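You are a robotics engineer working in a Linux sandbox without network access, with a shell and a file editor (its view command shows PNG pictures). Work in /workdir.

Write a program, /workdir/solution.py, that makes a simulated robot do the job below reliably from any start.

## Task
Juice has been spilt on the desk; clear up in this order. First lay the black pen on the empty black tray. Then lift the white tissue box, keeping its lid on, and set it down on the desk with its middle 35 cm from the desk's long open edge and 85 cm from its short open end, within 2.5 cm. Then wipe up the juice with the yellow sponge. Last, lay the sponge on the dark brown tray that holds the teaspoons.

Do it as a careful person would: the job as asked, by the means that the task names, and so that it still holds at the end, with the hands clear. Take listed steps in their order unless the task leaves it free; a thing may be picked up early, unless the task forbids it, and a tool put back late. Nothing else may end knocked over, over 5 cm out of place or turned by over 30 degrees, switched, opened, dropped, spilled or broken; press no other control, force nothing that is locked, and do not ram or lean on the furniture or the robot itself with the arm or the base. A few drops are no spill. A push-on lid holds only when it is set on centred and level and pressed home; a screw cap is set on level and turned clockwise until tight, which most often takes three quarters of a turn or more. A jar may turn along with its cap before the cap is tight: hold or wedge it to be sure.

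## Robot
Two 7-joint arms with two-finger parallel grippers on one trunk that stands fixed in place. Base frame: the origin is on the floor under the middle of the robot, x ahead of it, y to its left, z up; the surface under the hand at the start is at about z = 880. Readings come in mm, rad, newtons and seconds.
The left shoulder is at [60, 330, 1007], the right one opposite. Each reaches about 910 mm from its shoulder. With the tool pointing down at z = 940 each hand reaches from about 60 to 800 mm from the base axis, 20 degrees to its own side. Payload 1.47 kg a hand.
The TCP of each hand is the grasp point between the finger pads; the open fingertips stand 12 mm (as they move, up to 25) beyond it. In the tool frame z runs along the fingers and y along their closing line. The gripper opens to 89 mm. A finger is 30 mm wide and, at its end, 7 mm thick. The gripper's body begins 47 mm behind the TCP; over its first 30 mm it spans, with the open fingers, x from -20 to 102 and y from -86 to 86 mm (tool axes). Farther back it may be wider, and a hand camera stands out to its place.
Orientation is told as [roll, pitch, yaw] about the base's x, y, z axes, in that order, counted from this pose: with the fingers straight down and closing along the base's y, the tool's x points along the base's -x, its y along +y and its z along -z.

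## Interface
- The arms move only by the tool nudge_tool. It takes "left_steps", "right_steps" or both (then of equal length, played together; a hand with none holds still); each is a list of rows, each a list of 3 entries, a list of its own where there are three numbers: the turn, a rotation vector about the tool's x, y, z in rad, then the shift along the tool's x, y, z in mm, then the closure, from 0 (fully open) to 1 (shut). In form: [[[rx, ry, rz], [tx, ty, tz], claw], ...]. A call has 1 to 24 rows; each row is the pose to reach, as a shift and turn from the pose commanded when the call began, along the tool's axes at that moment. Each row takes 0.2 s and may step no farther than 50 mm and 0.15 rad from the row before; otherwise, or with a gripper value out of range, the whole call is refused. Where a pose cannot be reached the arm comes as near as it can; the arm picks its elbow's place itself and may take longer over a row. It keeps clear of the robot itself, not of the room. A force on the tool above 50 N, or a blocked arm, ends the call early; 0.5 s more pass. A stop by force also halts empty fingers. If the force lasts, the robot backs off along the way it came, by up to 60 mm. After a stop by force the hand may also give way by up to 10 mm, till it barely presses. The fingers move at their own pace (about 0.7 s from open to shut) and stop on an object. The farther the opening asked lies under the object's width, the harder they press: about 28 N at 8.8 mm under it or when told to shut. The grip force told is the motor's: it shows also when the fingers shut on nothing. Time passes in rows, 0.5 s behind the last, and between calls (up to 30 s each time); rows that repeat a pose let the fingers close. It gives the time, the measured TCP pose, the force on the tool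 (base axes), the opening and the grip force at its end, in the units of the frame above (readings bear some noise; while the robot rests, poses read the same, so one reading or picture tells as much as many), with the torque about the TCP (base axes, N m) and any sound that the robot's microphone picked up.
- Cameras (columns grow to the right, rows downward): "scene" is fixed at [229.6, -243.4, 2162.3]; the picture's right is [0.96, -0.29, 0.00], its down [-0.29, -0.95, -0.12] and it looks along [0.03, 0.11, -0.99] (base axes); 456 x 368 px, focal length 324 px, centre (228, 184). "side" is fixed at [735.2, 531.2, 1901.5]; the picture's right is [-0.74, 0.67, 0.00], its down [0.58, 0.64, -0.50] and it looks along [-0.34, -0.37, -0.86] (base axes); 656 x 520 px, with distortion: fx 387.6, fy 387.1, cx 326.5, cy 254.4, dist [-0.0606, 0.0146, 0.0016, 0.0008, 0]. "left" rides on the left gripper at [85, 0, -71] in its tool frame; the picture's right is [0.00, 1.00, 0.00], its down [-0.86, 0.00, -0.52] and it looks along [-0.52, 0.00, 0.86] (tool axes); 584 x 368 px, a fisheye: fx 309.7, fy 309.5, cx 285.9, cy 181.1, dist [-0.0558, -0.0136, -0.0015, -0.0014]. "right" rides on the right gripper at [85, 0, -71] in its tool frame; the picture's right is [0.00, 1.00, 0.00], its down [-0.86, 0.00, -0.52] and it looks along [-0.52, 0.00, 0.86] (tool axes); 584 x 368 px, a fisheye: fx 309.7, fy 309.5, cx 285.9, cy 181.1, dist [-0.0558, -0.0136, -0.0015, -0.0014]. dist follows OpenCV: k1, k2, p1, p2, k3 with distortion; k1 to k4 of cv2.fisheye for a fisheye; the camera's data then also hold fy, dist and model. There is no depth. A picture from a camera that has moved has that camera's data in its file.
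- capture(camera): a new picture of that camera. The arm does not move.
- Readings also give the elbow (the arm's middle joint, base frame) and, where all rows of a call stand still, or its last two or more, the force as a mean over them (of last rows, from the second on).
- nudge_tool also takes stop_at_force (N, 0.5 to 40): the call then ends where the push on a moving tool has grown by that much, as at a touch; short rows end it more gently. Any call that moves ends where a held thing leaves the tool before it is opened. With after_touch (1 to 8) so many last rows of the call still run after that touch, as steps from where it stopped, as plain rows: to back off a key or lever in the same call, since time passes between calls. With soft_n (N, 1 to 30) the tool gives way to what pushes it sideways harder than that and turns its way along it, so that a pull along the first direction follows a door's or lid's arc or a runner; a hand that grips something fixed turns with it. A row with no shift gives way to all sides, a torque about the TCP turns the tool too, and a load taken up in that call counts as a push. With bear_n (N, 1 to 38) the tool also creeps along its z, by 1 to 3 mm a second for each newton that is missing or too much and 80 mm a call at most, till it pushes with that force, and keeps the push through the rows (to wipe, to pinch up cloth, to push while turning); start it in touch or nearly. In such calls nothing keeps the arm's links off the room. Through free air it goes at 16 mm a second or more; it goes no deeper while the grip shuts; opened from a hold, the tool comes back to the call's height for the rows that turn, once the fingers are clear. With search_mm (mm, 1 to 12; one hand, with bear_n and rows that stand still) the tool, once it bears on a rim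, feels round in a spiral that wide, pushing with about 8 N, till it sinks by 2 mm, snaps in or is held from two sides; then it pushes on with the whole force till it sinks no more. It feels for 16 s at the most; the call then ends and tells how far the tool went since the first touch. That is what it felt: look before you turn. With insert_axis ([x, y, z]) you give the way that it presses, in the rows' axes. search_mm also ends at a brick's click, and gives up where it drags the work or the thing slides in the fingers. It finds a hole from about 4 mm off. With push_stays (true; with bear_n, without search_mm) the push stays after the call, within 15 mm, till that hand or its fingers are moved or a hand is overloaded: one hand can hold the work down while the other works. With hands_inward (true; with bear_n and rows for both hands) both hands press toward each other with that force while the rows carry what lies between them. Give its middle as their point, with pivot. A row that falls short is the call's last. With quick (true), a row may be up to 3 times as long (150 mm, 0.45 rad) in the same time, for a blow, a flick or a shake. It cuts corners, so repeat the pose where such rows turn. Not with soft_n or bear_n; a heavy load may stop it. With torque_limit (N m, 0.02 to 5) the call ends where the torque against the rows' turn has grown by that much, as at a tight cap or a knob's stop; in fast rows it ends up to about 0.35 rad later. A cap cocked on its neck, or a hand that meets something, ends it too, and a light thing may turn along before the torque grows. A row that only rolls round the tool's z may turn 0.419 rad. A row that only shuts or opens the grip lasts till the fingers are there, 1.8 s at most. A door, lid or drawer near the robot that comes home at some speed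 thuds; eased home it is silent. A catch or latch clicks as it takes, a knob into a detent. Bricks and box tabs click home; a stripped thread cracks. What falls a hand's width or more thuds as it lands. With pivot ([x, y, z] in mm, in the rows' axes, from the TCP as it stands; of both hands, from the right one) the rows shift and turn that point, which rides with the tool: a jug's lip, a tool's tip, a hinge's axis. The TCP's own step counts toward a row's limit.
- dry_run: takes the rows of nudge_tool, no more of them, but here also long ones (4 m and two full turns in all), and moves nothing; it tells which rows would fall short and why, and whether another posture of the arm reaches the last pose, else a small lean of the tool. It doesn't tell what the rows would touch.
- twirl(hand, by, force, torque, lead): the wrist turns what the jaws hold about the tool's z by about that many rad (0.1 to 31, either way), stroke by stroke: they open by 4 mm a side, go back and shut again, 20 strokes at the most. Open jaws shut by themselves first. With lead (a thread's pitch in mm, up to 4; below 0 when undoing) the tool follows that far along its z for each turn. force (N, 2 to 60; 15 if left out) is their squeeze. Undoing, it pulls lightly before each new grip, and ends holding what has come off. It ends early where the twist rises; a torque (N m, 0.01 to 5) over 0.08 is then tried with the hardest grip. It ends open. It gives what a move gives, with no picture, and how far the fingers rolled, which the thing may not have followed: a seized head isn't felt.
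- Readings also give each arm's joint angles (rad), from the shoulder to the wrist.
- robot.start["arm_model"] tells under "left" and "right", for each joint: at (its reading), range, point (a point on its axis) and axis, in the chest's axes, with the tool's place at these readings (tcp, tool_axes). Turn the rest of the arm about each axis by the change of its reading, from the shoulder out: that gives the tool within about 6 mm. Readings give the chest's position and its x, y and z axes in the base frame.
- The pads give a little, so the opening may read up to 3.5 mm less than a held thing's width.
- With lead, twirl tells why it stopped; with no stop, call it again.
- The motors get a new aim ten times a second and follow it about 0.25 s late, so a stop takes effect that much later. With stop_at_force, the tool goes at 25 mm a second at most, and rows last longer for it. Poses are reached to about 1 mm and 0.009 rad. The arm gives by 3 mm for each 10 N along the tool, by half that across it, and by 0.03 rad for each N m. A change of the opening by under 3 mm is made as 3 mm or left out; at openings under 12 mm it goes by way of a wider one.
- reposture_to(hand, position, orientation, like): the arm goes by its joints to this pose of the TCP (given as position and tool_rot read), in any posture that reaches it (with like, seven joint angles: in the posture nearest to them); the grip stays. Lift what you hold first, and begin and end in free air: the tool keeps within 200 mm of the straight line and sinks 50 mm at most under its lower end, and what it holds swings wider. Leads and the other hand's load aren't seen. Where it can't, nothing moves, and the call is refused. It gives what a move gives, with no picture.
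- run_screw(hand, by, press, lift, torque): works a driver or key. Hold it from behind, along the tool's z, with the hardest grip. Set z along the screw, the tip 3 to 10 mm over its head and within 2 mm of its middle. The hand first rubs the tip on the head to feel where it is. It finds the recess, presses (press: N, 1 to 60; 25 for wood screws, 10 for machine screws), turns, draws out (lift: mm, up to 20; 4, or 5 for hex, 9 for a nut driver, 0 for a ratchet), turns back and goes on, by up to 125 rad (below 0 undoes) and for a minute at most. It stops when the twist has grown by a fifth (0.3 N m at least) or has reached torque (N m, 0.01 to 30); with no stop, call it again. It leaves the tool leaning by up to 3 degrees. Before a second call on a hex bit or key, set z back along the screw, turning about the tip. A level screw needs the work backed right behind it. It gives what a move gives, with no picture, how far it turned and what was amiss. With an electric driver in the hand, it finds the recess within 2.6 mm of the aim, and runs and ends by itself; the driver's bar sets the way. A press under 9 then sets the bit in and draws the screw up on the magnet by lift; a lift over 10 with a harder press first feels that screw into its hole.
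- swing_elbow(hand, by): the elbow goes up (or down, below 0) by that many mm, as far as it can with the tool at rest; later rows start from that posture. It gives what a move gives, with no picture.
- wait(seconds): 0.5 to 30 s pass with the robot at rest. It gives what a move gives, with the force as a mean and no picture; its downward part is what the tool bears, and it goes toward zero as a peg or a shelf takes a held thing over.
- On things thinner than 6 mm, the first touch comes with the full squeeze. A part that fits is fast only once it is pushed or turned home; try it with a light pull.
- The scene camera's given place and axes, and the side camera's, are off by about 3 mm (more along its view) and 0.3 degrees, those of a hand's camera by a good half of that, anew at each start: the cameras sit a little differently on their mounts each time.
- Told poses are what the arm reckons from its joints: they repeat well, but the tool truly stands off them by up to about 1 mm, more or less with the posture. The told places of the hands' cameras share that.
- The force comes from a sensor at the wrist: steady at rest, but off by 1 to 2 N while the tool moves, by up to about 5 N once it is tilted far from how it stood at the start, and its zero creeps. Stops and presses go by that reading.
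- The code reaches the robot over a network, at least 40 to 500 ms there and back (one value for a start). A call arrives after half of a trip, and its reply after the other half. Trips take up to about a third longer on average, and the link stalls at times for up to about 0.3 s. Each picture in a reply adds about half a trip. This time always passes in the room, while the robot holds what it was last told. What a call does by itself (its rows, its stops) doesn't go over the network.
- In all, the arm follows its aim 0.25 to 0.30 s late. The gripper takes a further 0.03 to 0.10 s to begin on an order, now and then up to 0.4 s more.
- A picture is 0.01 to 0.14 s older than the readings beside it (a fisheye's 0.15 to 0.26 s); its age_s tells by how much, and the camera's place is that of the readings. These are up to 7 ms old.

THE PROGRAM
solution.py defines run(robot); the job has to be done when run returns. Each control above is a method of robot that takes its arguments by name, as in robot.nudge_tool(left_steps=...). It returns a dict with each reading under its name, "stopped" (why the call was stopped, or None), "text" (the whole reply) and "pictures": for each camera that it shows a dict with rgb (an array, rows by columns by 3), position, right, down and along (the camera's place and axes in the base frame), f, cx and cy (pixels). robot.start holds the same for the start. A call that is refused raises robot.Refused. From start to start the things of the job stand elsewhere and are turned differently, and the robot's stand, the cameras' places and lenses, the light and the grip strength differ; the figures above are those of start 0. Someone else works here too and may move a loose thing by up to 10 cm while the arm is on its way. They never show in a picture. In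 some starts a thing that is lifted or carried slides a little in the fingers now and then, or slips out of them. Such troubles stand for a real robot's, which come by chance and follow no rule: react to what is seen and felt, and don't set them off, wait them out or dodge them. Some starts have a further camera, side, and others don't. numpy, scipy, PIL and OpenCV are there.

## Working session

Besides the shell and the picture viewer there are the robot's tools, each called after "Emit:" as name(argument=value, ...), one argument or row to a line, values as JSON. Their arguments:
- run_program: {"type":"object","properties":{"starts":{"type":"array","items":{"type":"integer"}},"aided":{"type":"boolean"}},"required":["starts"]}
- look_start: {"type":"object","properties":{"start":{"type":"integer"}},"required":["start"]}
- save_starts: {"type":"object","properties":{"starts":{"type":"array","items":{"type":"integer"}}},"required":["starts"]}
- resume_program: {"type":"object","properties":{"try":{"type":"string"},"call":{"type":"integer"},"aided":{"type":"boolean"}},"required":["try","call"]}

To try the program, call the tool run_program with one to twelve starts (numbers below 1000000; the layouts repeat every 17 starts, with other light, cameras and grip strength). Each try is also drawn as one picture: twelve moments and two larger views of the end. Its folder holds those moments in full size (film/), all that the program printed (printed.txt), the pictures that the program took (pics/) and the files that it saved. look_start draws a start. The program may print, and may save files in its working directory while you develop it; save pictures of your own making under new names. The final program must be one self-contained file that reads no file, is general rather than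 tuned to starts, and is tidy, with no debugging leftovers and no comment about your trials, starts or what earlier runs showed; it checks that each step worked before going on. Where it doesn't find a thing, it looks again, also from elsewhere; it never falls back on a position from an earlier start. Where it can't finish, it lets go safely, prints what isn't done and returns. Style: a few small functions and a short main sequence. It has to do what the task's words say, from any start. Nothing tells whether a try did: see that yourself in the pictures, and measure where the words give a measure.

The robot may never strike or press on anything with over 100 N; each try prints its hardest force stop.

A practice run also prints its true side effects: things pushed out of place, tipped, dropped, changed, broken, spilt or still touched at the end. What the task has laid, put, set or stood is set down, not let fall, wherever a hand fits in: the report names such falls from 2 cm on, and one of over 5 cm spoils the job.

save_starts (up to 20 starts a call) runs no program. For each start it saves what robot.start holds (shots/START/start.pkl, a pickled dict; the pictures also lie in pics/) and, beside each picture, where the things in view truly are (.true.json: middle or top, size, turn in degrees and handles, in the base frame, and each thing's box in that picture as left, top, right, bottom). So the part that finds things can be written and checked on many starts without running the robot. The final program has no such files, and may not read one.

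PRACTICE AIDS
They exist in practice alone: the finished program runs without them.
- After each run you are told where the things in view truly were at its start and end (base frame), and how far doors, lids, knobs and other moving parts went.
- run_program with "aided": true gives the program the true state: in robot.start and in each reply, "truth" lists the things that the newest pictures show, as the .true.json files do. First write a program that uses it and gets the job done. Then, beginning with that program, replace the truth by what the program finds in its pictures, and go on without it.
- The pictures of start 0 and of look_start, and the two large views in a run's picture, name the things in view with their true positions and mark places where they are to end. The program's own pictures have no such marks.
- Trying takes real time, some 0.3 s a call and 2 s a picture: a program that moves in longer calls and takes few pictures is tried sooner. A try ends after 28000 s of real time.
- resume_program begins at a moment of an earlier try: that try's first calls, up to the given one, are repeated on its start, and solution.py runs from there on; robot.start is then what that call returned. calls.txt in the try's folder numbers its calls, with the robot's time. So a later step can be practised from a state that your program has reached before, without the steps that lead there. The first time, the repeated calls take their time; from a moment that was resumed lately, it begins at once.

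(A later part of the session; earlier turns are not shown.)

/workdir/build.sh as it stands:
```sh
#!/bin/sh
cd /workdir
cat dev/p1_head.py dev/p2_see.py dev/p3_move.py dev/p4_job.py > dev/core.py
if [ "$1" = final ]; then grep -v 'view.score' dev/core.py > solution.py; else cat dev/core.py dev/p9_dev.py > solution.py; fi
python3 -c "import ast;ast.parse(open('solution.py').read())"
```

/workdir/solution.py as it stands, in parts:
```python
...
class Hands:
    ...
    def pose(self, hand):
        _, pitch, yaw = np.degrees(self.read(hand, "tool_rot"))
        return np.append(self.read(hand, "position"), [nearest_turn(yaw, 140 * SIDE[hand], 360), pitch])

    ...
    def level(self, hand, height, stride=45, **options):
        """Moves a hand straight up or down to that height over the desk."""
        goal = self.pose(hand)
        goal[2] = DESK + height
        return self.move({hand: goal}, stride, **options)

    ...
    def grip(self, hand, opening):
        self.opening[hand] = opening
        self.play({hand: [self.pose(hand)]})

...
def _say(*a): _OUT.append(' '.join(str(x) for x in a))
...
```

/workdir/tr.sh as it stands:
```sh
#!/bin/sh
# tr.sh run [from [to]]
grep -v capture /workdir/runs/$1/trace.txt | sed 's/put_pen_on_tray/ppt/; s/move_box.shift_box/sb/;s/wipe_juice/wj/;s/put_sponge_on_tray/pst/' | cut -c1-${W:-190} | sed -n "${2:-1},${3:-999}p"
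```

Emit:
run_program(
  starts=[100,101,102,103,104,105,106,107,108,109,110,111],
)

```text
start 100: the program ran to its end; ended at 174 s after 89 calls; force stops 0; side effects: none; picture: runs/015_start100/film.png
truly, at the start (base frame, mm): pen middle [299.0, -225.0, 885.0], turned -150.0 degrees; black tray top [399.0, -484.0, 884.0], turned -88.0 degrees; tissue box middle [410.0, 0.0, 907.0], turned 180.0 degrees; desk top top [591.0, -78.0, 880.0], turned 180.0 degrees; sponge middle [400.0, 300.0, 895.0]; brown tray top [715.0, 240.0, 884.0], turned 180.0 degrees; tissue box lid middle [410.0, 0.0, 935.0], turned 180.0 degrees; tissue middle [410.0, 0.0, 930.0], its own corners [[505.0, 46.0, 930.0], [315.0, 46.0, 930.0], [315.0, -46.0, 930.0], [505.0, -46.0, 930.0]], 100% lying open
truly, at the end (base frame, mm): pen middle [392.0, -489.0, 889.0], turned -152.0 degrees; black tray top [399.0, -484.0, 884.0], turned -88.0 degrees; tissue box middle [590.0, -136.0, 907.0], turned 179.0 degrees; desk top top [591.0, -78.0, 880.0], turned 180.0 degrees; sponge middle [626.0, 188.0, 899.0]; brown tray top [715.0, 240.0, 884.0], turned 180.0 degrees; serving tray middle [399.0, -484.0, 889.0], turned -88.0 degrees; kettle lid middle [681.0, 564.0, 1095.0], turned to -0.0 degrees (shut 0.0, open 82.0); tissue box lid middle [590.0, -136.0, 935.0], turned 179.0 degrees; tissue middle [590.0, -136.0, 930.0], its own corners [[686.0, -92.0, 930.0], [496.0, -88.0, 930.0], [494.0, -180.0, 930.0], [684.0, -184.0, 930.0]], 100% lying open; kettle switch middle [584.0, 512.0, 918.0], turned to 0.0 degrees (shut 0.0, open 14.0)
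truly, parts that move: kettle lid turns from 0 (shut) to 82 (open) degrees: -0 at the start, -0 to -0 on the way, -0 at the end; kettle switch turns from 0 (shut) to 14 (open) degrees: 0 at the start, 0 to 0 on the way, 0 at the end; socket switch turns from -7 (shut) to 7 (open) degrees: -7 at the start, -7 to -7 on the way, -7 at the end; spray bottle trigger turns from 0 (shut) to 20 (open) degrees: -0 at the start, -0 to -0 on the way, -0 at the end

start 101: the program ran to its end; ended at 227 s after 106 calls; force stops 0; side effects: none; picture: runs/015_start101/film.png
truly, at the start (base frame, mm): pen middle [308.0, -326.0, 885.0], turned 150.0 degrees; black tray top [411.0, -519.0, 884.0], turned 180.0 degrees; tissue box middle [360.0, 0.0, 907.0], turned 180.0 degrees; desk top top [541.0, -78.0, 880.0], turned 180.0 degrees; sponge middle [350.0, 300.0, 895.0]; brown tray top [665.0, 240.0, 884.0], turned 180.0 degrees; tissue box lid middle [360.0, 0.0, 935.0], turned 180.0 degrees; tissue middle [360.0, 0.0, 930.0], its own corners [[455.0, 46.0, 930.0], [265.0, 46.0, 930.0], [265.0, -46.0, 930.0], [455.0, -46.0, 930.0]], 100% lying open; teaspoon middle [653.0, 240.0, 891.0], turned -90.0 degrees
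truly, at the end (base frame, mm): pen middle [406.0, -514.0, 889.0], turned 156.0 degrees; black tray top [411.0, -519.0, 884.0], turned 180.0 degrees; tissue box middle [533.0, -132.0, 907.0], turned 179.0 degrees; desk top top [541.0, -78.0, 880.0], turned 180.0 degrees; sponge middle [574.0, 187.0, 899.0]; brown tray top [665.0, 240.0, 884.0], turned 180.0 degrees; kettle lid middle [631.0, 564.0, 1095.0], turned to -0.0 degrees (shut 0.0, open 82.0); tissue box lid middle [533.0, -132.0, 935.0], turned 179.0 degrees; tissue middle [533.0, -133.0, 930.0], its own corners [[629.0, -88.0, 930.0], [439.0, -86.0, 930.0], [437.0, -178.0, 930.0], [627.0, -180.0, 930.0]], 100% lying open; kettle switch middle [534.0, 512.0, 918.0], turned to 0.0 degrees (shut 0.0, open 14.0); serving tray middle [411.0, -519.0, 889.0], turned 180.0 degrees; lid middle [750.0, -420.0, 1090.0], turned 180.0 degrees; kettle middle [630.0, 536.0, 994.0], turned -90.0 degrees
truly, parts that move: kettle lid turns from 0 (shut) to 82 (open) degrees: -0 at the start, -0 to -0 on the way, -0 at the end; kettle switch turns from 0 (shut) to 14 (open) degrees: 0 at the start, 0 to 0 on the way, 0 at the end; dryer mains switch turns from -7 (shut) to 7 (open) degrees: -7 at the start, -7 to -7 on the way, -7 at the end; socket switch turns from -7 (shut) to 7 (open) degrees: -7 at the start, -7 to -7 on the way, -7 at the end; spray bottle trigger turns from 0 (shut) to 20 (open) degrees: -0 at the start, -0 to -0 on the way, -0 at the end

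start 102: the program ran to its end; ended at 211 s after 103 calls; force stops 0; side effects: none; picture: runs/015_start102/film.png
truly, at the start (base frame, mm): pen middle [199.0, -202.0, 885.0], turned 94.0 degrees; black tray top [368.0, -488.0, 884.0], turned 171.0 degrees; tissue box middle [360.0, 0.0, 907.0], turned 180.0 degrees; desk top top [541.0, -78.0, 880.0], turned 180.0 degrees; sponge middle [350.0, 300.0, 895.0]; brown tray top [665.0, 240.0, 884.0], turned 180.0 degrees; tissue box lid middle [360.0, 0.0, 935.0], turned 180.0 degrees; tissue middle [360.0, 0.0, 930.0], its own corners [[455.0, 46.0, 930.0], [265.0, 46.0, 930.0], [265.0, -46.0, 930.0], [455.0, -46.0, 930.0]], 100% lying open; serving tray middle [368.0, -488.0, 889.0], turned 171.0 degrees; teaspoon middle [653.0, 240.0, 891.0], turned -90.0 degrees
truly, at the end (base frame, mm): pen middle [369.0, -480.0, 889.0], turned 73.0 degrees; black tray top [368.0, -488.0, 884.0], turned 171.0 degrees; tissue box middle [538.0, -131.0, 907.0], turned 179.0 degrees; desk top top [541.0, -78.0, 880.0], turned 180.0 degrees; sponge middle [571.0, 187.0, 899.0]; brown tray top [665.0, 240.0, 884.0], turned 180.0 degrees; kettle lid middle [631.0, 564.0, 1095.0], turned to -0.0 degrees (shut 0.0, open 82.0); tissue box lid middle [538.0, -131.0, 935.0], turned 179.0 degrees; tissue middle [537.0, -132.0, 930.0], its own corners [[633.0, -88.0, 930.0], [443.0, -84.0, 930.0], [441.0, -176.0, 930.0], [631.0, -180.0, 930.0]], 100% lying open; kettle switch middle [534.0, 512.0, 918.0], turned to 0.0 degrees (shut 0.0, open 14.0); serving tray middle [368.0, -488.0, 889.0], turned 171.0 degrees; lid middle [750.0, -420.0, 1090.0], turned 180.0 degrees; kettle middle [630.0, 536.0,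 994.0], turned -90.0 degrees
truly, parts that move: kettle lid turns from 0 (shut) to 82 (open) degrees: -0 at the start, -0 to -0 on the way, -0 at the end; kettle switch turns from 0 (shut) to 14 (open) degrees: 0 at the start, 0 to 0 on the way, 0 at the end; socket switch turns from -7 (shut) to 7 (open) degrees: -7 at the start, -7 to -7 on the way, -7 at the end; spray bottle trigger turns from 0 (shut) to 20 (open) degrees: -0 at the start, -0 to -0 on the way, -0 at the end

start 103: the program ran to its end; ended at 200 s after 88 calls; force stops 0; side effects: none; picture: runs/015_start103/film.png
truly, at the start (base frame, mm): pen middle [351.0, -161.0, 885.0], turned 83.0 degrees; black tray top [466.0, -502.0, 884.0], turned 27.0 degrees; tissue box middle [410.0, 0.0, 907.0], turned 180.0 degrees; desk top top [591.0, -78.0, 880.0], turned 180.0 degrees; sponge middle [400.0, 300.0, 895.0]; brown tray top [715.0, 240.0, 884.0], turned 180.0 degrees; tissue box lid middle [410.0, 0.0, 935.0], turned 180.0 degrees; tissue middle [410.0, 0.0, 930.0], its own corners [[505.0, 46.0, 930.0], [315.0, 46.0, 930.0], [315.0, -46.0, 930.0], [505.0, -46.0, 930.0]], 100% lying open; teaspoon middle [703.0, 240.0, 891.0], turned -90.0 degrees; serving tray middle [466.0, -502.0, 889.0], turned 27.0 degrees; tea tray middle [715.0, 240.0, 889.0], turned 180.0 degrees; teaspoon middle [735.0, 240.0, 891.0], turned -90.0 degrees
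truly, at the end (base frame, mm): pen middle [467.0, -494.0, 889.0], turned 82.0 degrees; black tray top [466.0, -502.0, 884.0], turned 27.0 degrees; tissue box middle [586.0, -135.0, 907.0], turned 180.0 degrees; desk top top [591.0, -78.0, 880.0], turned 180.0 degrees; sponge middle [624.0, 192.0, 899.0]; brown tray top [715.0, 240.0, 884.0], turned 180.0 degrees; kettle lid middle [681.0, 564.0, 1095.0], turned to -0.0 degrees (shut 0.0, open 82.0); tissue box lid middle [586.0, -135.0, 935.0], turned 180.0 degrees; tissue middle [586.0, -135.0, 930.0], its own corners [[681.0, -90.0, 930.0], [491.0, -89.0, 930.0], [491.0, -181.0, 930.0], [681.0, -182.0, 930.0]], 100% lying open; serving tray middle [466.0, -502.0, 889.0], turned 27.0 degrees; kettle switch middle [584.0, 512.0, 918.0], turned to 0.0 degrees (shut 0.0, open 14.0)
truly, parts that move: kettle lid turns from 0 (shut) to 82 (open) degrees: -0 at the start, -0 to -0 on the way, -0 at the end; kettle switch turns from 0 (shut) to 14 (open) degrees: 0 at the start, 0 to 0 on the way, 0 at the end; socket switch turns from -7 (shut) to 7 (open) degrees: -7 at the start, -7 to -7 on the way, -7 at the end; spray bottle trigger turns from 0 (shut) to 20 (open) degrees: -0 at the start, -0 to -0 on the way, -0 at the end

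start 104: the program ran to its end; ended at 177 s after 89 calls; force stops 0; side effects: none; picture: runs/015_start104/film.png
truly, at the start (base frame, mm): pen middle [284.0, -106.0, 885.0], turned -87.0 degrees; black tray top [352.0, -527.0, 884.0], turned 45.0 degrees; tissue box middle [360.0, 50.0, 907.0], turned 180.0 degrees; desk top top [541.0, -28.0, 880.0], turned 180.0 degrees; sponge middle [350.0, 350.0, 895.0]; brown tray top [665.0, 290.0, 884.0], turned 180.0 degrees; tissue box lid middle [360.0, 50.0, 935.0], turned 180.0 degrees; tissue middle [360.0, 50.0, 930.0], its own corners [[455.0, 96.0, 930.0], [265.0, 96.0, 930.0], [265.0, 4.0, 930.0], [455.0, 4.0, 930.0]], 100% lying open; teaspoon middle [653.0, 290.0, 891.0], turned -90.0 degrees; tea tray middle [665.0, 290.0, 889.0], turned 180.0 degrees; teaspoon middle [685.0, 290.0, 891.0], turned -90.0 degrees; coaster middle [710.0, 65.0, 883.0], turned -165.0 degrees
truly, at the end (base frame, mm): pen middle [345.0, -529.0, 888.0], turned -87.0 degrees; black tray top [352.0, -527.0, 884.0], turned 45.0 degrees; tissue box middle [533.0, -86.0, 907.0], turned 178.0 degrees; desk top top [541.0, -28.0, 880.0], turned 180.0 degrees; sponge middle [569.0, 237.0, 899.0]; brown tray top [665.0, 290.0, 884.0], turned 180.0 degrees; kettle lid middle [631.0, 614.0, 1095.0], turned to -0.0 degrees (shut 0.0, open 82.0); tissue box lid middle [533.0, -86.0, 935.0], turned 178.0 degrees; tissue middle [533.0, -86.0, 930.0], its own corners [[629.0, -42.0, 930.0], [439.0, -38.0, 930.0], [437.0, -130.0, 930.0], [627.0, -134.0, 930.0]], 100% lying open; lid middle [750.0, -370.0, 1090.0], turned 180.0 degrees; serving tray middle [352.0, -527.0, 889.0], turned 45.0 degrees; kettle switch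 middle [534.0, 562.0, 918.0], turned to 0.0 degrees (shut 0.0, open 14.0)
truly, parts that move: kettle lid turns from 0 (shut) to 82 (open) degrees: -0 at the start, -0 to -0 on the way, -0 at the end; kettle switch turns from 0 (shut) to 14 (open) degrees: 0 at the start, 0 to 0 on the way, 0 at the end; socket switch turns from -7 (shut) to 7 (open) degrees: -7 at the start, -7 to -7 on the way, -7 at the end; spray bottle trigger turns from 0 (shut) to 20 (open) degrees: -0 at the start, -0 to -0 on the way, -0 at the end

start 105: the program ran to its end; ended at 196 s after 90 calls; force stops 0; side effects: none; picture: runs/015_start105/film.png
truly, at the start (base frame, mm): pen middle [249.0, -174.0, 885.0], turned 74.0 degrees; black tray top [421.0, -539.0, 884.0], turned 7.0 degrees; tissue box middle [360.0, 0.0, 907.0], turned 180.0 degrees; desk top top [541.0, -78.0, 880.0], turned 180.0 degrees; sponge middle [350.0, 300.0, 895.0]; brown tray top [665.0, 240.0, 884.0], turned 180.0 degrees; tissue box lid middle [360.0, 0.0, 935.0], turned 180.0 degrees; tissue middle [360.0, 0.0, 930.0], its own corners [[455.0, 46.0, 930.0], [265.0, 46.0, 930.0], [265.0, -46.0, 930.0], [455.0, -46.0, 930.0]], 100% lying open; serving tray middle [421.0, -539.0, 889.0], turned 7.0 degrees; teaspoon middle [653.0, 240.0, 891.0], turned -90.0 degrees
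truly, at the end (base frame, mm): pen middle [424.0, -530.0, 889.0], turned 75.0 degrees; black tray top [421.0, -539.0, 884.0], turned 7.0 degrees; tissue box middle [535.0, -131.0, 907.0], turned 179.0 degrees; desk top top [541.0, -78.0, 880.0], turned 180.0 degrees; sponge middle [571.0, 187.0, 899.0]; brown tray top [665.0, 240.0, 884.0], turned 180.0 degrees; kettle lid middle [631.0, 564.0, 1095.0], turned to -0.0 degrees (shut 0.0, open 82.0); tissue box lid middle [535.0, -131.0, 935.0], turned 179.0 degrees; tissue middle [534.0, -132.0, 930.0], its own corners [[630.0, -87.0, 930.0], [440.0, -85.0, 930.0], [439.0, -177.0, 930.0], [629.0, -179.0, 930.0]], 100% lying open; kettle switch middle [534.0, 512.0, 918.0], turned to 0.0 degrees (shut 0.0, open 14.0); lid middle [750.0, -420.0, 1090.0], turned 180.0 degrees; kettle middle [630.0, 536.0, 994.0], turned -90.0 degrees; serving tray middle [421.0, -539.0, 889.0], turned 7.0 degrees
truly, parts that move: kettle lid turns from 0 (shut) to 82 (open) degrees: -0 at the start, -0 to -0 on the way, -0 at the end; kettle switch turns from 0 (shut) to 14 (open) degrees: 0 at the start, 0 to 0 on the way, 0 at the end; dryer mains switch turns from -7 (shut) to 7 (open) degrees: -7 at the start, -7 to -7 on the way, -7 at the end; socket switch turns from -7 (shut) to 7 (open) degrees: -7 at the start, -7 to -7 on the way, -7 at the end; spray bottle trigger turns from 0 (shut) to 20 (open) degrees: -0 at the start, -0 to -0 on the way, -0 at the end

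start 106: the program ran to its end; ended at 237 s after 106 calls; force stops 0; side effects: none; picture: runs/015_start106/film.png
truly, at the start (base frame, mm): pen middle [295.0, -227.0, 885.0], turned 165.0 degrees; black tray top [313.0, -567.0, 884.0], turned -174.0 degrees; tissue box middle [360.0, 0.0, 907.0], turned 180.0 degrees; desk top top [541.0, -78.0, 880.0], turned 180.0 degrees; sponge middle [350.0, 300.0, 895.0]; brown tray top [665.0, 240.0, 884.0], turned 180.0 degrees; tissue box lid middle [360.0, 0.0, 935.0], turned 180.0 degrees; tissue middle [360.0, 0.0, 930.0], its own corners [[455.0, 46.0, 930.0], [265.0, 46.0, 930.0], [265.0, -46.0, 930.0], [455.0, -46.0, 930.0]], 100% lying open; teaspoon middle [653.0, 240.0, 891.0], turned -90.0 degrees; tea tray middle [665.0, 240.0, 889.0], turned 180.0 degrees; teaspoon middle [685.0, 240.0, 891.0], turned -90.0 degrees
truly, at the end (base frame, mm): pen middle [308.0, -567.0, 889.0], turned 174.0 degrees; black tray top [313.0, -567.0, 884.0], turned -174.0 degrees; tissue box middle [532.0, -138.0, 907.0], turned 178.0 degrees; desk top top [541.0, -78.0, 880.0], turned 180.0 degrees; sponge middle [572.0, 188.0, 899.0]; brown tray top [665.0, 240.0, 884.0], turned 180.0 degrees; kettle lid middle [631.0, 564.0, 1095.0], turned to -0.0 degrees (shut 0.0, open 82.0); tissue box lid middle [532.0, -138.0, 935.0], turned 178.0 degrees; tissue middle [532.0, -138.0, 930.0], its own corners [[628.0, -95.0, 930.0], [439.0, -89.0, 930.0], [436.0, -181.0, 930.0], [626.0, -187.0, 930.0]], 100% lying open; kettle switch middle [534.0, 512.0, 918.0], turned to 0.0 degrees (shut 0.0, open 14.0); lid middle [750.0, -420.0, 1090.0], turned 180.0 degrees; kettle middle [630.0, 536.0, 994.0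], turned -90.0 degrees
truly, parts that move: kettle lid turns from 0 (shut) to 82 (open) degrees: -0 at the start, -0 to -0 on the way, -0 at the end; kettle switch turns from 0 (shut) to 14 (open) degrees: 0 at the start, 0 to 0 on the way, 0 at the end; volume down key slides from 0 (shut) to 1 (open) mm: -0 at the start, -0 to -0 on the way, -0 at the end; channel down key slides from 0 (shut) to 1 (open) mm: -0 at the start, -0 to -0 on the way, -0 at the end; volume up key slides from 0 (shut) to 1 (open) mm: -0 at the start, -0 to -0 on the way, -0 at the end; channel up key slides from 0 (shut) to 1 (open) mm: -0 at the start, -0 to -0 on the way, -0 at the end; ok key slides from 0 (shut) to 1 (open) mm: -0 at the start, -0 to -0 on the way, -0 at the end; menu key slides from 0 (shut) to 1 (open) mm: -0 at the start, -0 to -0 on the way, -0 at the end

start 107: the program ran to its end; ended at 201 s after 89 calls; force stops 0; side effects: none; picture: runs/015_start107/film.png
truly, at the start (base frame, mm): pen middle [269.0, -148.0, 885.0], turned 128.0 degrees; black tray top [443.0, -520.0, 884.0], turned -105.0 degrees; tissue box middle [360.0, 0.0, 907.0], turned 180.0 degrees; desk top top [541.0, -78.0, 880.0], turned 180.0 degrees; sponge middle [350.0, 300.0, 895.0]; brown tray top [665.0, 240.0, 884.0], turned 180.0 degrees; tissue box lid middle [360.0, 0.0, 935.0], turned 180.0 degrees; tissue middle [360.0, 0.0, 930.0], its own corners [[455.0, 46.0, 930.0], [265.0, 46.0, 930.0], [265.0, -46.0, 930.0], [455.0, -46.0, 930.0]], 100% lying open; teaspoon middle [653.0, 240.0, 891.0], turned -90.0 degrees; tea tray middle [665.0, 240.0, 889.0], turned 180.0 degrees; teaspoon middle [685.0, 240.0, 891.0], turned -90.0 degrees; coaster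 middle [710.0, 15.0, 883.0], turned -165.0 degrees
truly, at the end (base frame, mm): pen middle [439.0, -511.0, 889.0], turned 128.0 degrees; black tray top [443.0, -520.0, 884.0], turned -105.0 degrees; tissue box middle [537.0, -133.0, 907.0], turned 179.0 degrees; desk top top [541.0, -78.0, 880.0], turned 180.0 degrees; sponge middle [573.0, 203.0, 899.0]; brown tray top [665.0, 240.0, 884.0], turned 180.0 degrees; kettle lid middle [631.0, 564.0, 1095.0], turned to -0.0 degrees (shut 0.0, open 82.0); tissue box lid middle [537.0, -133.0, 935.0], turned 179.0 degrees; tissue middle [536.0, -133.0, 930.0], its own corners [[631.0, -89.0, 930.0], [441.0, -86.0, 930.0], [440.0, -178.0, 930.0], [630.0, -181.0, 930.0]], 100% lying open; kettle switch middle [534.0, 512.0, 918.0], turned to 0.0 degrees (shut 0.0, open 14.0); lid middle [750.0, -420.0, 1090.0], turned 180.0 degrees; serving tray middle [443.0, -520.0, 889.0], turned -105.0 degrees; kettle middle [630.0, 536.0, 994.0], turned -90.0 degrees
truly, parts that move: kettle lid turns from 0 (shut) to 82 (open) degrees: -0 at the start, -0 to -0 on the way, -0 at the end; kettle switch turns from 0 (shut) to 14 (open) degrees: 0 at the start, 0 to 0 on the way, 0 at the end; dryer mains switch turns from -7 (shut) to 7 (open) degrees: -7 at the start, -7 to -7 on the way, -7 at the end; socket switch turns from -7 (shut) to 7 (open) degrees: -7 at the start, -7 to -7 on the way, -7 at the end; spray bottle trigger turns from 0 (shut) to 20 (open) degrees: -0 at the start, -0 to -0 on the way, -0 at the end

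start 108: the program ran to its end; ended at 207 s after 104 calls; force stops 0; side effects: none; picture: runs/015_start108/film.png
truly, at the start (base frame, mm): pen middle [290.0, -226.0, 885.0], turned 49.0 degrees; black tray top [482.0, -641.0, 884.0], turned -167.0 degrees; tissue box middle [410.0, -50.0, 907.0], turned 180.0 degrees; desk top top [591.0, -127.0, 880.0], turned -180.0 degrees; sponge middle [400.0, 250.0, 895.0]; brown tray top [715.0, 190.0, 884.0], turned 180.0 degrees; tissue box lid middle [410.0, -50.0, 935.0], turned 180.0 degrees; tissue middle [410.0, -50.0, 930.0], its own corners [[505.0, -4.0, 930.0], [315.0, -4.0, 930.0], [315.0, -96.0, 930.0], [505.0, -96.0, 930.0]], 100% lying open; teaspoon middle [703.0, 190.0, 891.0], turned -90.0 degrees; tea tray middle [715.0, 190.0, 889.0], turned 180.0 degrees; teaspoon middle [735.0, 190.0, 891.0], turned -90.0 degrees
truly, at the end (base frame, mm): pen middle [487.0, -638.0, 888.0], turned 13.0 degrees; black tray top [482.0, -641.0, 884.0], turned -168.0 degrees; tissue box middle [588.0, -181.0, 907.0], turned 180.0 degrees; desk top top [591.0, -127.0, 880.0], turned -180.0 degrees; sponge middle [620.0, 140.0, 899.0]; brown tray top [715.0, 190.0, 884.0], turned 180.0 degrees; kettle lid middle [681.0, 515.0, 1095.0], turned to -0.0 degrees (shut 0.0, open 82.0); tissue box lid middle [588.0, -181.0, 935.0], turned 180.0 degrees; tissue middle [588.0, -182.0, 930.0], its own corners [[683.0, -136.0, 930.0], [493.0, -136.0, 930.0], [493.0, -228.0, 930.0], [683.0, -228.0, 930.0]], 100% lying open; kettle switch middle [583.0, 463.0, 918.0], turned to 0.0 degrees (shut 0.0, open 14.0); kettle middle [680.0, 487.0, 994.0], turned -90.0 degrees
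truly, parts that move: kettle lid turns from 0 (shut) to 82 (open) degrees: -0 at the start, -0 to -0 on the way, -0 at the end; kettle switch turns from 0 (shut) to 14 (open) degrees: 0 at the start, 0 to 0 on the way, 0 at the end; socket switch turns from -7 (shut) to 7 (open) degrees: -7 at the start, -7 to -7 on the way, -7 at the end; spray bottle trigger turns from 0 (shut) to 20 (open) degrees: -0 at the start, -0 to -0 on the way, -0 at the end

start 109: the program ran to its end; ended at 206 s after 89 calls; force stops 0; side effects: none; picture: runs/015_start109/film.png
truly, at the start (base frame, mm): pen middle [297.0, -54.0, 885.0], turned -25.0 degrees; black tray top [399.0, -459.0, 884.0], turned 84.0 degrees; tissue box middle [360.0, 100.0, 907.0], turned 180.0 degrees; desk top top [541.0, 22.0, 880.0], turned 180.0 degrees; sponge middle [350.0, 400.0, 895.0]; brown tray top [665.0, 340.0, 884.0], turned 180.0 degrees; tissue box lid middle [360.0, 100.0, 935.0], turned 180.0 degrees; tissue middle [360.0, 100.0, 930.0], its own corners [[455.0, 146.0, 930.0], [265.0, 146.0, 930.0], [265.0, 54.0, 930.0], [455.0, 54.0, 930.0]], 100% lying open; teaspoon middle [653.0, 340.0, 891.0], turned -90.0 degrees; lid middle [750.0, -320.0, 1090.0], turned 180.0 degrees; tea tray middle [665.0, 340.0, 889.0], turned 180.0 degrees; serving tray middle [399.0, -459.0, 889.0], turned 84.0 degrees
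truly, at the end (base frame, mm): pen middle [398.0, -459.0, 888.0], turned -25.0 degrees; black tray top [399.0, -459.0, 884.0], turned 84.0 degrees; tissue box middle [533.0, -35.0, 907.0], turned 179.0 degrees; desk top top [541.0, 22.0, 880.0], turned 180.0 degrees; sponge middle [570.0, 277.0, 899.0]; brown tray top [665.0, 340.0, 884.0], turned 180.0 degrees; serving tray middle [399.0, -459.0, 889.0], turned 84.0 degrees; lid middle [750.0, -320.0, 1090.0], turned 180.0 degrees; tissue box lid middle [533.0, -35.0, 935.0], turned 179.0 degrees; kettle lid middle [631.0, 664.0, 1095.0], turned to -0.0 degrees (shut 0.0, open 82.0); tissue middle [533.0, -36.0, 930.0], its own corners [[629.0, 9.0, 930.0], [439.0, 12.0, 930.0], [438.0, -80.0, 930.0], [628.0, -83.0, 930.0]], 100% lying open
truly, parts that move: kettle lid turns from 0 (shut) to 82 (open) degrees: -0 at the start, -0 to -0 on the way, -0 at the end; kettle switch turns from 0 (shut) to 14 (open) degrees: 0 at the start, 0 to 0 on the way, 0 at the end; socket switch turns from -7 (shut) to 7 (open) degrees: -7 at the start, -7 to -7 on the way, -7 at the end; spray bottle trigger turns from 0 (shut) to 20 (open) degrees: -0 at the start, -0 to -0 on the way, -0 at the end

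start 110: the program ran to its end; ended at 192 s after 106 calls; force stops 0; side effects: none; picture: runs/015_start110/film.png
truly, at the start (base frame, mm): pen middle [253.0, -133.0, 885.0], turned 142.0 degrees; black tray top [299.0, -368.0, 884.0], turned 92.0 degrees; tissue box middle [360.0, 0.0, 907.0], turned 180.0 degrees; desk top top [541.0, -78.0, 880.0], turned 180.0 degrees; sponge middle [350.0, 300.0, 895.0]; brown tray top [665.0, 240.0, 884.0], turned 180.0 degrees; tissue box lid middle [360.0, 0.0, 935.0], turned 180.0 degrees; tissue middle [360.0, 0.0, 930.0], its own corners [[455.0, 46.0, 930.0], [265.0, 46.0, 930.0], [265.0, -46.0, 930.0], [455.0, -46.0, 930.0]], 100% lying open; serving tray middle [299.0, -368.0, 889.0], turned 92.0 degrees; teaspoon middle [653.0, 240.0, 891.0], turned -90.0 degrees; tea tray middle [665.0, 240.0, 889.0], turned 180.0 degrees; teaspoon middle [685.0, 240.0, 891.0], turned -90.0 degrees; coaster middle [710.0, 15.0, 883.0], turned -165.0 degrees
truly, at the end (base frame, mm): pen middle [301.0, -359.0, 889.0], turned 140.0 degrees; black tray top [299.0, -368.0, 884.0], turned 92.0 degrees; tissue box middle [527.0, -135.0, 907.0], turned 179.0 degrees; desk top top [541.0, -78.0, 880.0], turned 180.0 degrees; sponge middle [575.0, 197.0, 899.0]; brown tray top [665.0, 240.0, 884.0], turned 180.0 degrees; serving tray middle [299.0, -368.0, 889.0], turned 92.0 degrees; kettle lid middle [631.0, 564.0, 1095.0], turned to -0.0 degrees (shut 0.0, open 82.0); tissue box lid middle [527.0, -135.0, 935.0], turned 179.0 degrees; tissue middle [525.0, -136.0, 930.0], its own corners [[621.0, -91.0, 930.0], [431.0, -88.0, 930.0], [430.0, -180.0, 930.0], [620.0, -183.0, 930.0]], 100% lying open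; kettle switch middle [534.0, 512.0, 918.0], turned to 0.0 degrees (shut 0.0, open 14.0); lid middle [750.0, -420.0, 1090.0], turned 180.0 degrees; kettle middle [630.0, 536.0, 994.0], turned -90.0 degrees
truly, parts that move: kettle lid turns from 0 (shut) to 82 (open) degrees: -0 at the start, -0 to -0 on the way, -0 at the end; kettle switch turns from 0 (shut) to 14 (open) degrees: 0 at the start, 0 to 0 on the way, 0 at the end; channel down key slides from 0 (shut) to 1 (open) mm: -0 at the start, -0 to -0 on the way, -0 at the end; volume down key slides from 0 (shut) to 1 (open) mm: -0 at the start, -0 to -0 on the way, -0 at the end; volume up key slides from 0 (shut) to 1 (open) mm: -0 at the start, -0 to -0 on the way, -0 at the end; spray bottle trigger turns from 0 (shut) to 20 (open) degrees: -0 at the start, -0 to -0 on the way, -0 at the end

start 111: the program ran to its end; ended at 173 s after 90 calls; force stops 0; side effects: none; picture: runs/015_start111/film.png
truly, at the start (base frame, mm): pen middle [353.0, -195.0, 885.0], turned 20.0 degrees; black tray top [400.0, -468.0, 884.0], turned 25.0 degrees; tissue box middle [410.0, 0.0, 907.0], turned 180.0 degrees; desk top top [591.0, -78.0, 880.0], turned 180.0 degrees; sponge middle [400.0, 300.0, 895.0]; brown tray top [715.0, 240.0, 884.0], turned 180.0 degrees; tissue box lid middle [410.0, 0.0, 935.0], turned 180.0 degrees; tissue middle [410.0, 0.0, 930.0], its own corners [[505.0, 46.0, 930.0], [315.0, 46.0, 930.0], [315.0, -46.0, 930.0], [505.0, -46.0, 930.0]], 100% lying open; serving tray middle [400.0, -468.0, 889.0], turned 25.0 degrees; teaspoon middle [703.0, 240.0, 891.0], turned -90.0 degrees
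truly, at the end (base frame, mm): pen middle [383.0, -370.0, 889.0], turned 21.0 degrees; black tray top [400.0, -468.0, 884.0], turned 25.0 degrees; tissue box middle [588.0, -130.0, 907.0], turned 179.0 degrees; desk top top [591.0, -78.0, 880.0], turned 180.0 degrees; sponge middle [622.0, 187.0, 899.0]; brown tray top [715.0, 240.0, 884.0], turned 180.0 degrees; serving tray middle [400.0, -468.0, 889.0], turned 25.0 degrees; kettle lid middle [681.0, 564.0, 1095.0], turned to -0.0 degrees (shut 0.0, open 82.0); tissue box lid middle [588.0, -130.0, 935.0], turned 179.0 degrees; tissue middle [587.0, -131.0, 930.0], its own corners [[683.0, -87.0, 930.0], [493.0, -83.0, 930.0], [491.0, -175.0, 930.0], [681.0, -179.0, 930.0]], 100% lying open; kettle switch middle [584.0, 512.0, 918.0], turned to 0.0 degrees (shut 0.0, open 14.0)
truly, parts that move: kettle lid turns from 0 (shut) to 82 (open) degrees: -0 at the start, -0 to -0 on the way, -0 at the end; kettle switch turns from 0 (shut) to 14 (open) degrees: 0 at the start, 0 to 0 on the way, 0 at the end; spray bottle trigger turns from 0 (shut) to 20 (open) degrees: -0 at the start, -0 to -0 on the way, -0 at the end
```

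```bash
cd /workdir && python3 summ.py 015; cat runs/015_start111/printed.txt; ./tr.sh 015_start111 18 34; cat dev/c2.py | head -30; ls runs/015_start111
```

```text
015/100 pick 1 box 1 sp 1 wipe 1 el 1235 F23 corne1.31 black0.99 pen0.82 near0.74 box0.86 brown0.82 juice0.23 spong0.94  ['stopped in row 5 (right hand): the held thing left the tool; the commanded pose is now the'] 
015/101 pick 2 box 1 sp 1 wipe 1 el 1246 F23 corne1.32 black0.99 pen0.71 near0.61 box0.88 brown0.79 juice0.23 spong0.94  ['stopped in row 4 (right hand): the held thing left the tool; the commanded pose is now the'] 
015/102 pick 2 box 1 sp 1 wipe 1 el 1184 F23 corne1.31 black0.99 pen0.64 near0.63 box0.85 brown0.81 juice0.23 spong0.93   
015/103 pick 1 box 1 sp 1 wipe 1 el 1237 F23 corne1.36 black0.99 pen0.83 near0.64 box0.87 brown0.78 juice0.23 spong0.94   
015/104 pick 1 box 1 sp 1 wipe 1 el 1236 F23 corne1.28 black0.98 pen0.80 near0.74 box0.85 brown0.79 juice0.21 spong0.93   
015/105 pick 1 box 1 sp 1 wipe 2 el 1235 F24 corne1.35 black0.99 pen0.66 near0.65 box0.85 brown0.79 juice0.22 spong0.94   
015/106 pick 2 box 1 sp 1 wipe 2 el 1221 F23 corne1.33 black0.98 pen0.83 near0.80 box0.87 brown0.81 juice0.22 spong0.93   
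015/107 pick 1 box 1 sp 1 wipe 1 el 1250 F23 corne1.32 black0.99 pen0.78 near0.72 box0.84 brown0.81 juice0.23 spong0.94   
015/108 pick 2 box 1 sp 1 wipe 1 el 1226 F23 corne1.33 black0.95 pen0.81 near0.56 box0.86 brown0.86 juice0.22 spong0.94   
015/109 pick 1 box 1 sp 1 wipe 1 el 1221 F23 corne1.30 black0.99 pen0.74 near0.70 box0.82 brown0.81 juice0.20 spong0.93   
015/110 pick 1 box 2 sp 1 wipe 1 el 1224 F23 corne1.38 black0.98 pen0.82 near0.79 box0.86 brown0.83 juice0.22 spong0.94  ['stopped in row 4 (right hand): the held thing left the tool; the commanded pose is now the'] 
015/111 pick 1 box 1 sp 1 wipe 1 el 1234 F24 corne1.31 black0.99 pen0.82 near0.59 falle0.14 box0.87 brown0.81 juice0.22 spong0.94 {'pen': 1} ['stopped in row 13 (right hand): the held thing left the tool; the commanded pose is now th'] 
16 t27.3 ppt R [348.9, -198.2, 970.8] -159,0 F[-0.1, 0.3, 0.1] w39.6/0.1 e1286 
       find_pen [347.0, -199.6, 19.0] score 0.589 near
18 t28.3 ppt R [347.0, -199.8, 969.6] -161,0 F[-0.1, 0.1, -0.2] w39.6/0.0 e1285 
19 t29.5 ppt/weigh R [347.1, -199.6, 969.7] -161,0 F[-0.1, 0.1, -0.2] w39.6/0.1 e1284 
20 t34.2 ppt/pick_pen/feel_down R [347.3, -199.6, 904.1] -161,0 F[-0.5, 0.2, 0.3] w39.6/0.0 e1293 stopped in row 21 (right hand): touch
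21 t35.1 ppt/pick_pen R [347.5, -199.7, 906.2] -161,0 F[-0.6, -0.1, 0.0] w39.6/0.0 e1292 
22 t36.5 ppt/pick_pen/grip R [347.6, -199.6, 906.2] -161,0 F[-0.6, -0.1, -0.1] w11.9/22.5 e1292 
23 t38.4 ppt/lay_pen R [347.3, -199.9, 949.1] -161,0 F[-0.3, 0.3, -0.3] w11.9/22.9 e1286 
24 t39.5 ppt/lay_pen/weigh R [347.2, -199.8, 948.8] -161,0 F[-0.2, 0.2, -0.4] w11.9/22.9 e1286 
25 t42.5 ppt/lay_pen R [387.1, -413.2, 948.7] -161,0 F[-0.7, 0.6, -0.2] w0.0/18.8 e1293 stopped in row 13 (right hand): the held thing left the tool; the commanded pose is now the measured o
26 t43.9 ppt/let_go/grip R [387.1, -413.0, 948.6] -161,0 F[-0.6, 0.7, -0.1] w34.6/0.0 e1293 
27 t45.6 ppt/let_go R [387.2, -412.5, 1030.1] -161,0 F[-0.3, 0.3, -0.3] w34.6/0.1 e1288 
28 t49.3 ppt/go_high R [397.8, -429.4, 1245.4] -90,15 F[-0.3, 0.0, 0.1] w88.8/0.1 e1300 
       find [398.5, -468.3, 26.0] score 0.996 black tray
       find_pen_on_tray [377.7, -372.4, 24.0] score 0.139 fallen
31 t54.2 ppt/seek_pen/go_high R [369.6, -300.3, 1244.9] -15,15 F[-0.3, -0.1, 0.2] w88.8/0.0 e1302 
       find_pen None score 0.068 
import sys,pickle,cv2,numpy as np
sys.path.insert(0,'dev'); from core import *
def mk(e):
    h=e['cam']; n=e['now']
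    turn=Rotation.from_euler('xyz',n[h+'_tool_rot']).as_matrix()@TOOL_DOWN
    return View(e['pic'],[np.array(n[h+'_position'])+c@turn.T for c in gripper_blocks(n[h+'_grip_width'])])
if __name__=='__main__':
  rows=[]
  for r in sys.argv[1:]:
    log=pickle.load(open(f'runs/{r}/log.pkl','rb'))
    j=[e for e in log if 'wipe_juice' in e['who']]
    p=find_juice(mk(j[0])); c=(p.min(0)+p.max(0))/2
    chk=[e for e in j if e['cam']=='right'][-1]
    last=log[-1]
    col=[]
    for e in (j[0],chk,last):
        v=mk(e); pts=grid(c,110,1.5)
        red=cv2.GaussianBlur(v.flat(RED,pts),(0,0),2); red-=np.nanmedian(red)
        px,_=project(e['pic'],np.dstack([pts,np.full(pts.shape[:2],880.)]))
        im=np.clip(cv2.remap(e['pic']['rgb'],px,None,cv2.INTER_CUBIC)[...,::-1]*1.7,0,255).astype(np.uint8)
        col+=[im,cv2.applyColorMap(np.uint8(np.clip(np.nan_to_num(red)/0.12*200+50,0,255)),cv2.COLORMAP_JET)]
    rows.append(np.vstack(col))
  cv2.imwrite('pics/c2.png',np.hstack(rows))
calls.txt
film
film.png
log.pkl
pics
printed.txt
solution.py
trace.txt
```

View /workdir/runs/015_start111/film.png

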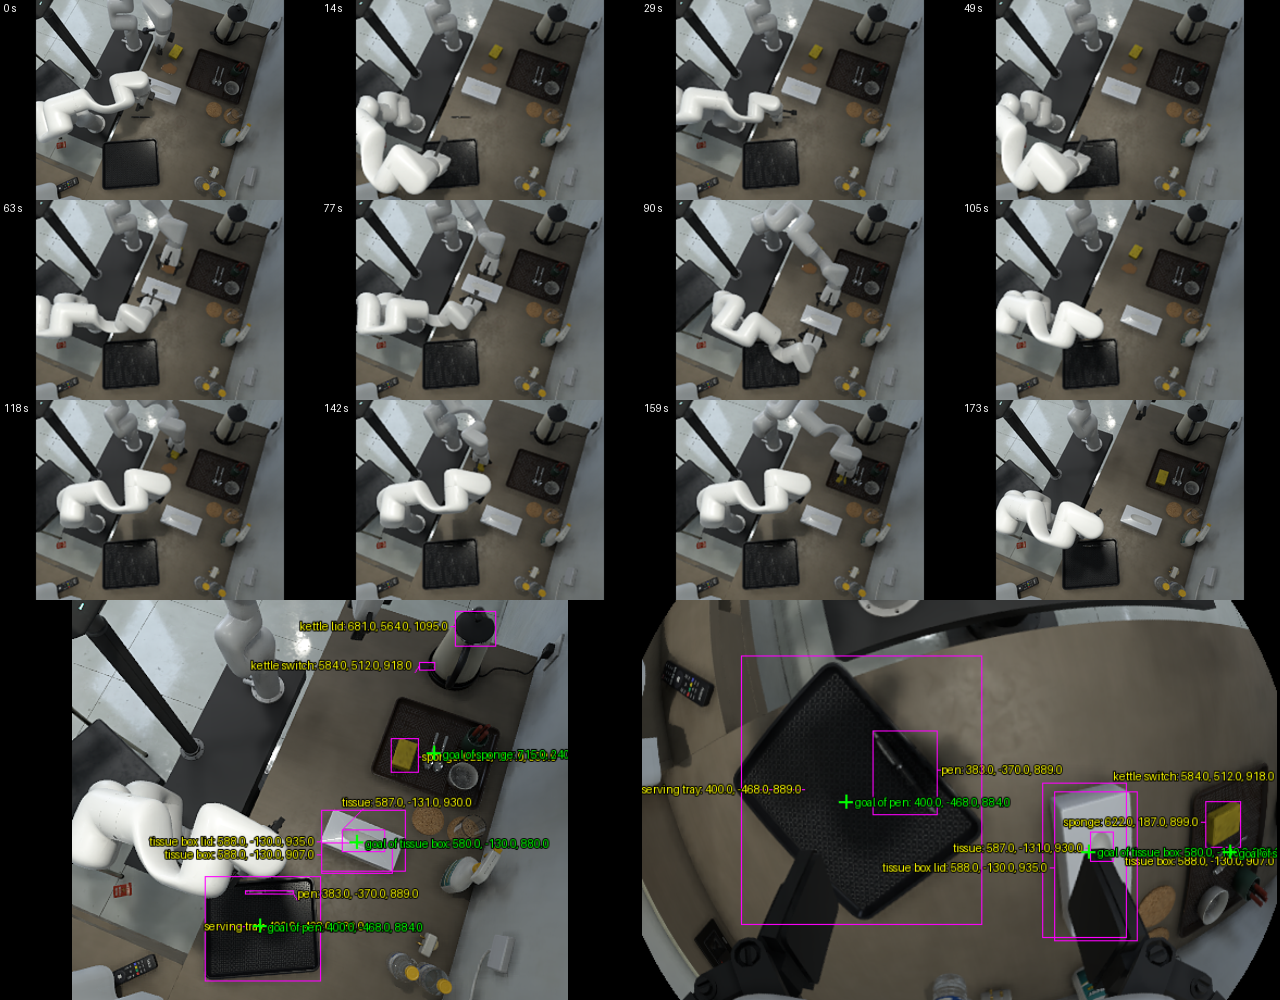

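```bash
cd /workdir && W=200 ./tr.sh 015_start110 | grep -n -i -E "box" | cut -c1-230 | sed -n '8,44p'; python3 dev/c2.py $(cd runs; ls -d 015_*)
```

```text
44:42 t70.6 sb/carry_box/press_box L [359.0, 77.0, 906.1] 90,45 F[-0.5, 22.5, 1.3] w89.3/1.5 e1300 T[-0.3, 0.01, -0.33] R [361.1, -68.0, 906.5] -90,45 F[-0.1, -22.3, 0.4] w89.3/1.2 e1303 T[0.03, -0.12, 0
45:43 t73.1 sb/carry_box/press_box L [359.0, 77.0, 945.3] 91,45 F[0.2, 23.0, -2.2] w89.3/0.6 e1295 T[-0.21, 0.07, -0.35] R [360.0, -68.0, 945.7] -90,45 F[0.4, -22.4, -0.9] w89.6/1.4 e1297 T[0.04, 0.02, 0
46:44 t75.3 sb/carry_box/press_box L [416.2, 30.4, 944.4] 91,45 F[0.2, 19.5, -2.6] w89.3/0.8 e1304 T[-0.2, 0.0, -0.29] R [417.6, -114.6, 946.3] -90,45 F[-0.3, -18.5, -0.5] w89.6/1.6 e1303 T[-0.02, 0.03, 
47:45 t77.6 sb/carry_box/press_box L [475.3, -16.8, 943.8] 91,44 F[-0.9, 20.1, -2.7] w89.3/1.3 e1294 T[-0.16, 0.0, -0.35] R [475.9, -161.3, 946.5] -90,45 F[1.3, -19.6, -0.4] w89.9/1.8 e1302 T[-0.02, 0.04
48:46 t79.9 sb/carry_box/press_box L [531.0, -63.5, 944.6] 91,44 F[-1.0, 21.4, -2.9] w89.6/1.2 e1271 T[-0.18, 0.17, -0.41] R [531.3, -207.7, 947.3] -90,45 F[1.3, -20.8, 0.4] w90.2/2.3 e1293 T[0.03, -0.11
49:47 t82.6 sb/carry_box/press_box L [531.9, -64.7, 907.6] 91,45 F[-2.2, 22.3, 1.4] w89.6/1.5 e1263 T[-0.25, -0.02, -0.37] R [531.8, -208.8, 906.9] -91,45 F[1.4, -22.6, 0.7] w90.2/2.8 e1285 T[0.02, -0.43
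53:       find [539.3, -140.8, 0.0] score 0.936 tissue box
54:       find [540.3, -127.2, 0.0] score 0.918 tissue box
56:       find [531.9, -139.5, 1.0] score 0.936 tissue box
57:       find [540.3, -128.5, 0.0] score 0.923 tissue box
59:       find [531.6, -139.4, -1.0] score 0.92 tissue box
60:       find [540.6, -134.5, 0.0] score 0.856 tissue box
63:61 t98.4 sb/carry_box L [536.8, -62.4, 906.7] 89,45 F[0.3, 1.4, -0.7] w89.0/0.1 e1259 R [535.2, -210.9, 907.3] -91,45 F[0.2, -0.3, 0.6] w89.0/0.1 e1283 
64:62 t100.6 sb/carry_box/press_box L [541.7, -65.0, 906.7] 89,45 F[-2.2, 22.0, 1.8] w89.3/0.8 e1256 T[-0.29, 0.06, -0.51] R [538.3, -209.8, 908.0] -91,45 F[1.1, -21.6, -0.2] w89.6/1.5 e1283 T[-0.04, -0.
65:63 t103.1 sb/carry_box/press_box L [542.6, -65.4, 942.6] 90,44 F[-0.6, 21.8, -3.0] w89.3/0.9 e1265 T[-0.15, 0.01, -0.33] R [538.6, -209.8, 947.5] -91,45 F[0.4, -21.2, 0.3] w89.9/1.8 e1291 T[0.02, -0.0
66:64 t104.0 sb/carry_box/press_box L [534.0, -62.9, 942.7] 90,45 F[-0.5, 22.3, -3.3] w89.3/0.8 e1269 T[-0.16, 0.12, -0.42] R [530.5, -207.3, 947.6] -91,45 F[0.7, -22.2, 0.4] w89.9/2.4 e1293 T[0.11, -0.0
67:65 t106.7 sb/carry_box/press_box L [535.0, -63.2, 906.3] 90,45 F[-0.4, 22.2, 0.4] w89.6/0.9 e1261 T[-0.24, 0.07, -0.39] R [531.4, -207.9, 909.1] -91,45 F[0.5, -22.2, 0.6] w89.9/2.2 e1287 T[0.01, -0.31
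71:       find [524.7, -139.6, 0.0] score 0.935 tissue box
72:       find [533.7, -127.6, -1.0] score 0.916 tissue box
```

View /workdir/pics/c2.png

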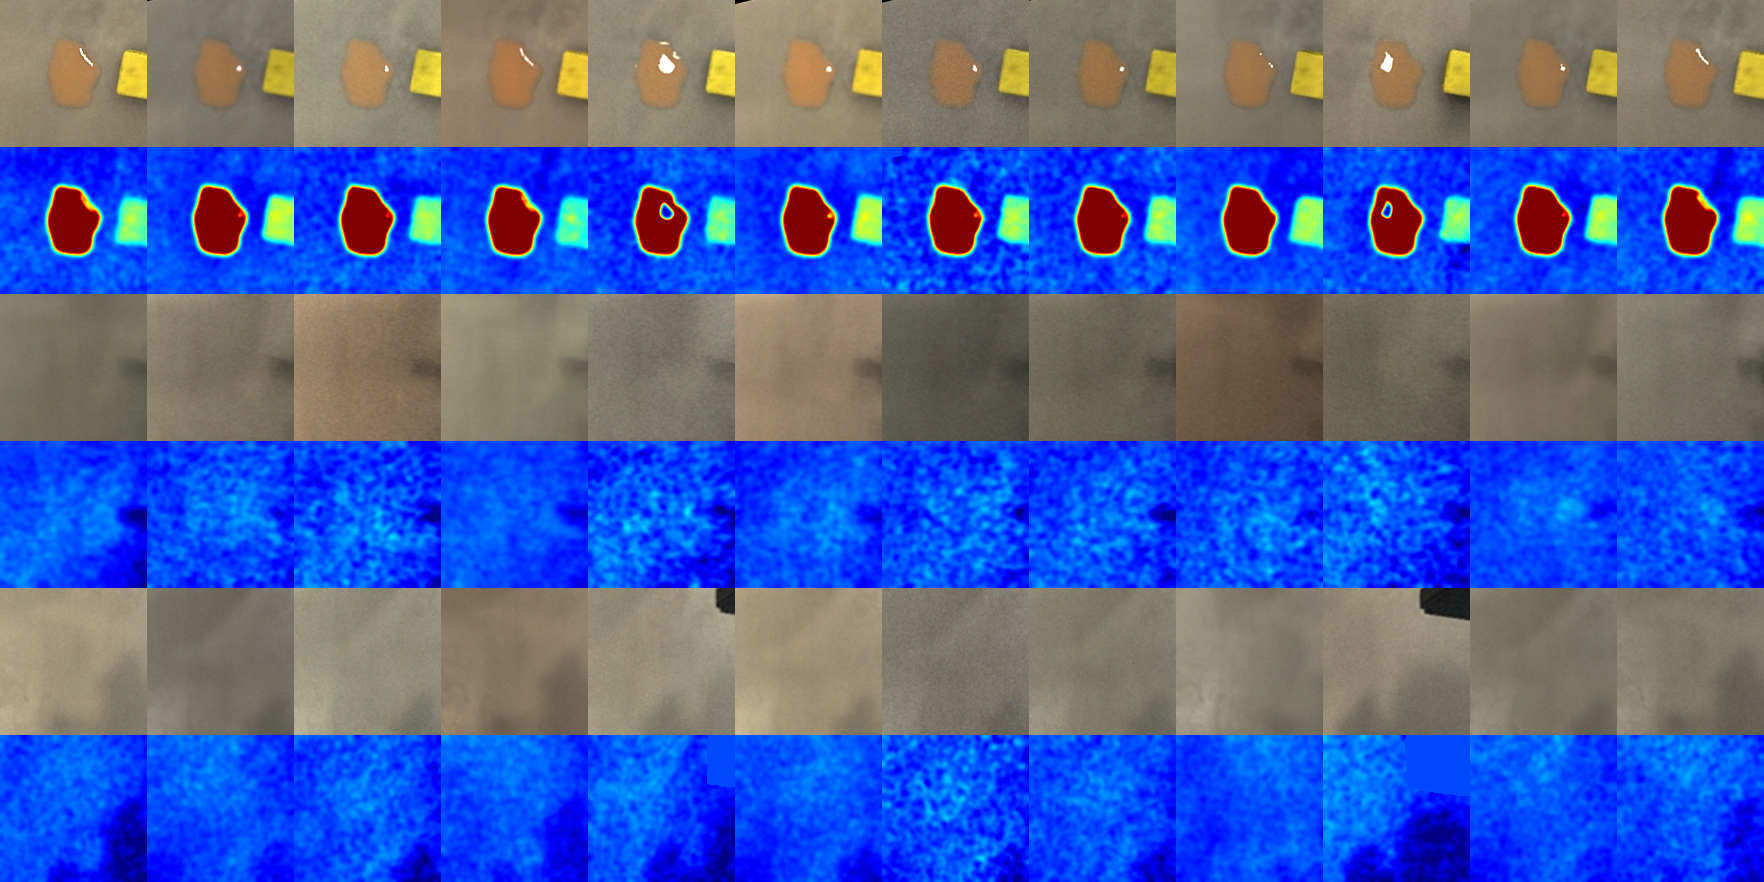

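```bash
cd /workdir && cat > dev/t_sponge.py <<'E'

# ======== test add-on: let the sponge go once, at a moment that depends on the start
_cs=carry_sponge; _st=dict(n=0,done=False,mode=None)
def carry_sponge(hands,x,y,yaw=90,stride=25,**o):
    if _st['mode'] is None:
        _st['mode']=_MODES[round([t for t in hands.robot.start['truth'] if t['name']=='black tray'][0]['top'][0])]
    who=_ins.stack(0)[1].function; _st['n']+=1; m=_st['mode']
    hit=not _st['done'] and {'first':_st['n']==1,'wipe':_st['n']==3,'aside':who=='wipe_juice','way':who=='put_sponge_on_tray','rim':who=='put_sponge_on_tray','tray':who=='put_sponge_on_tray'}[m]
    if not hit: return _cs(hands,x,y,yaw,stride,**o)
    _st['done']=True; p=hands.pose('left'); g=np.array([x,y]); d=np.linalg.norm(g-p[:2])
    share={'way':0.35,'rim':1-85/d,'tray':1-25/d}.get(m,0.6)
    _cs(hands,*(p[:2]+share*(g-p[:2])),p[3]+share*(yaw-p[3]),stride,**o)
    hands.grip('left',80); _say('       DROP',m,hands.pose('left').round())
    if m=='wipe': hands.level('left',70)
    hands.grip('left',42)
_MODES={399:'rim',411:'first',368:'wipe',466:'aside',352:'way',421:'tray'}
E
./build.sh && cat dev/t_sponge.py >> solution.py
```

```text
(no output)
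```

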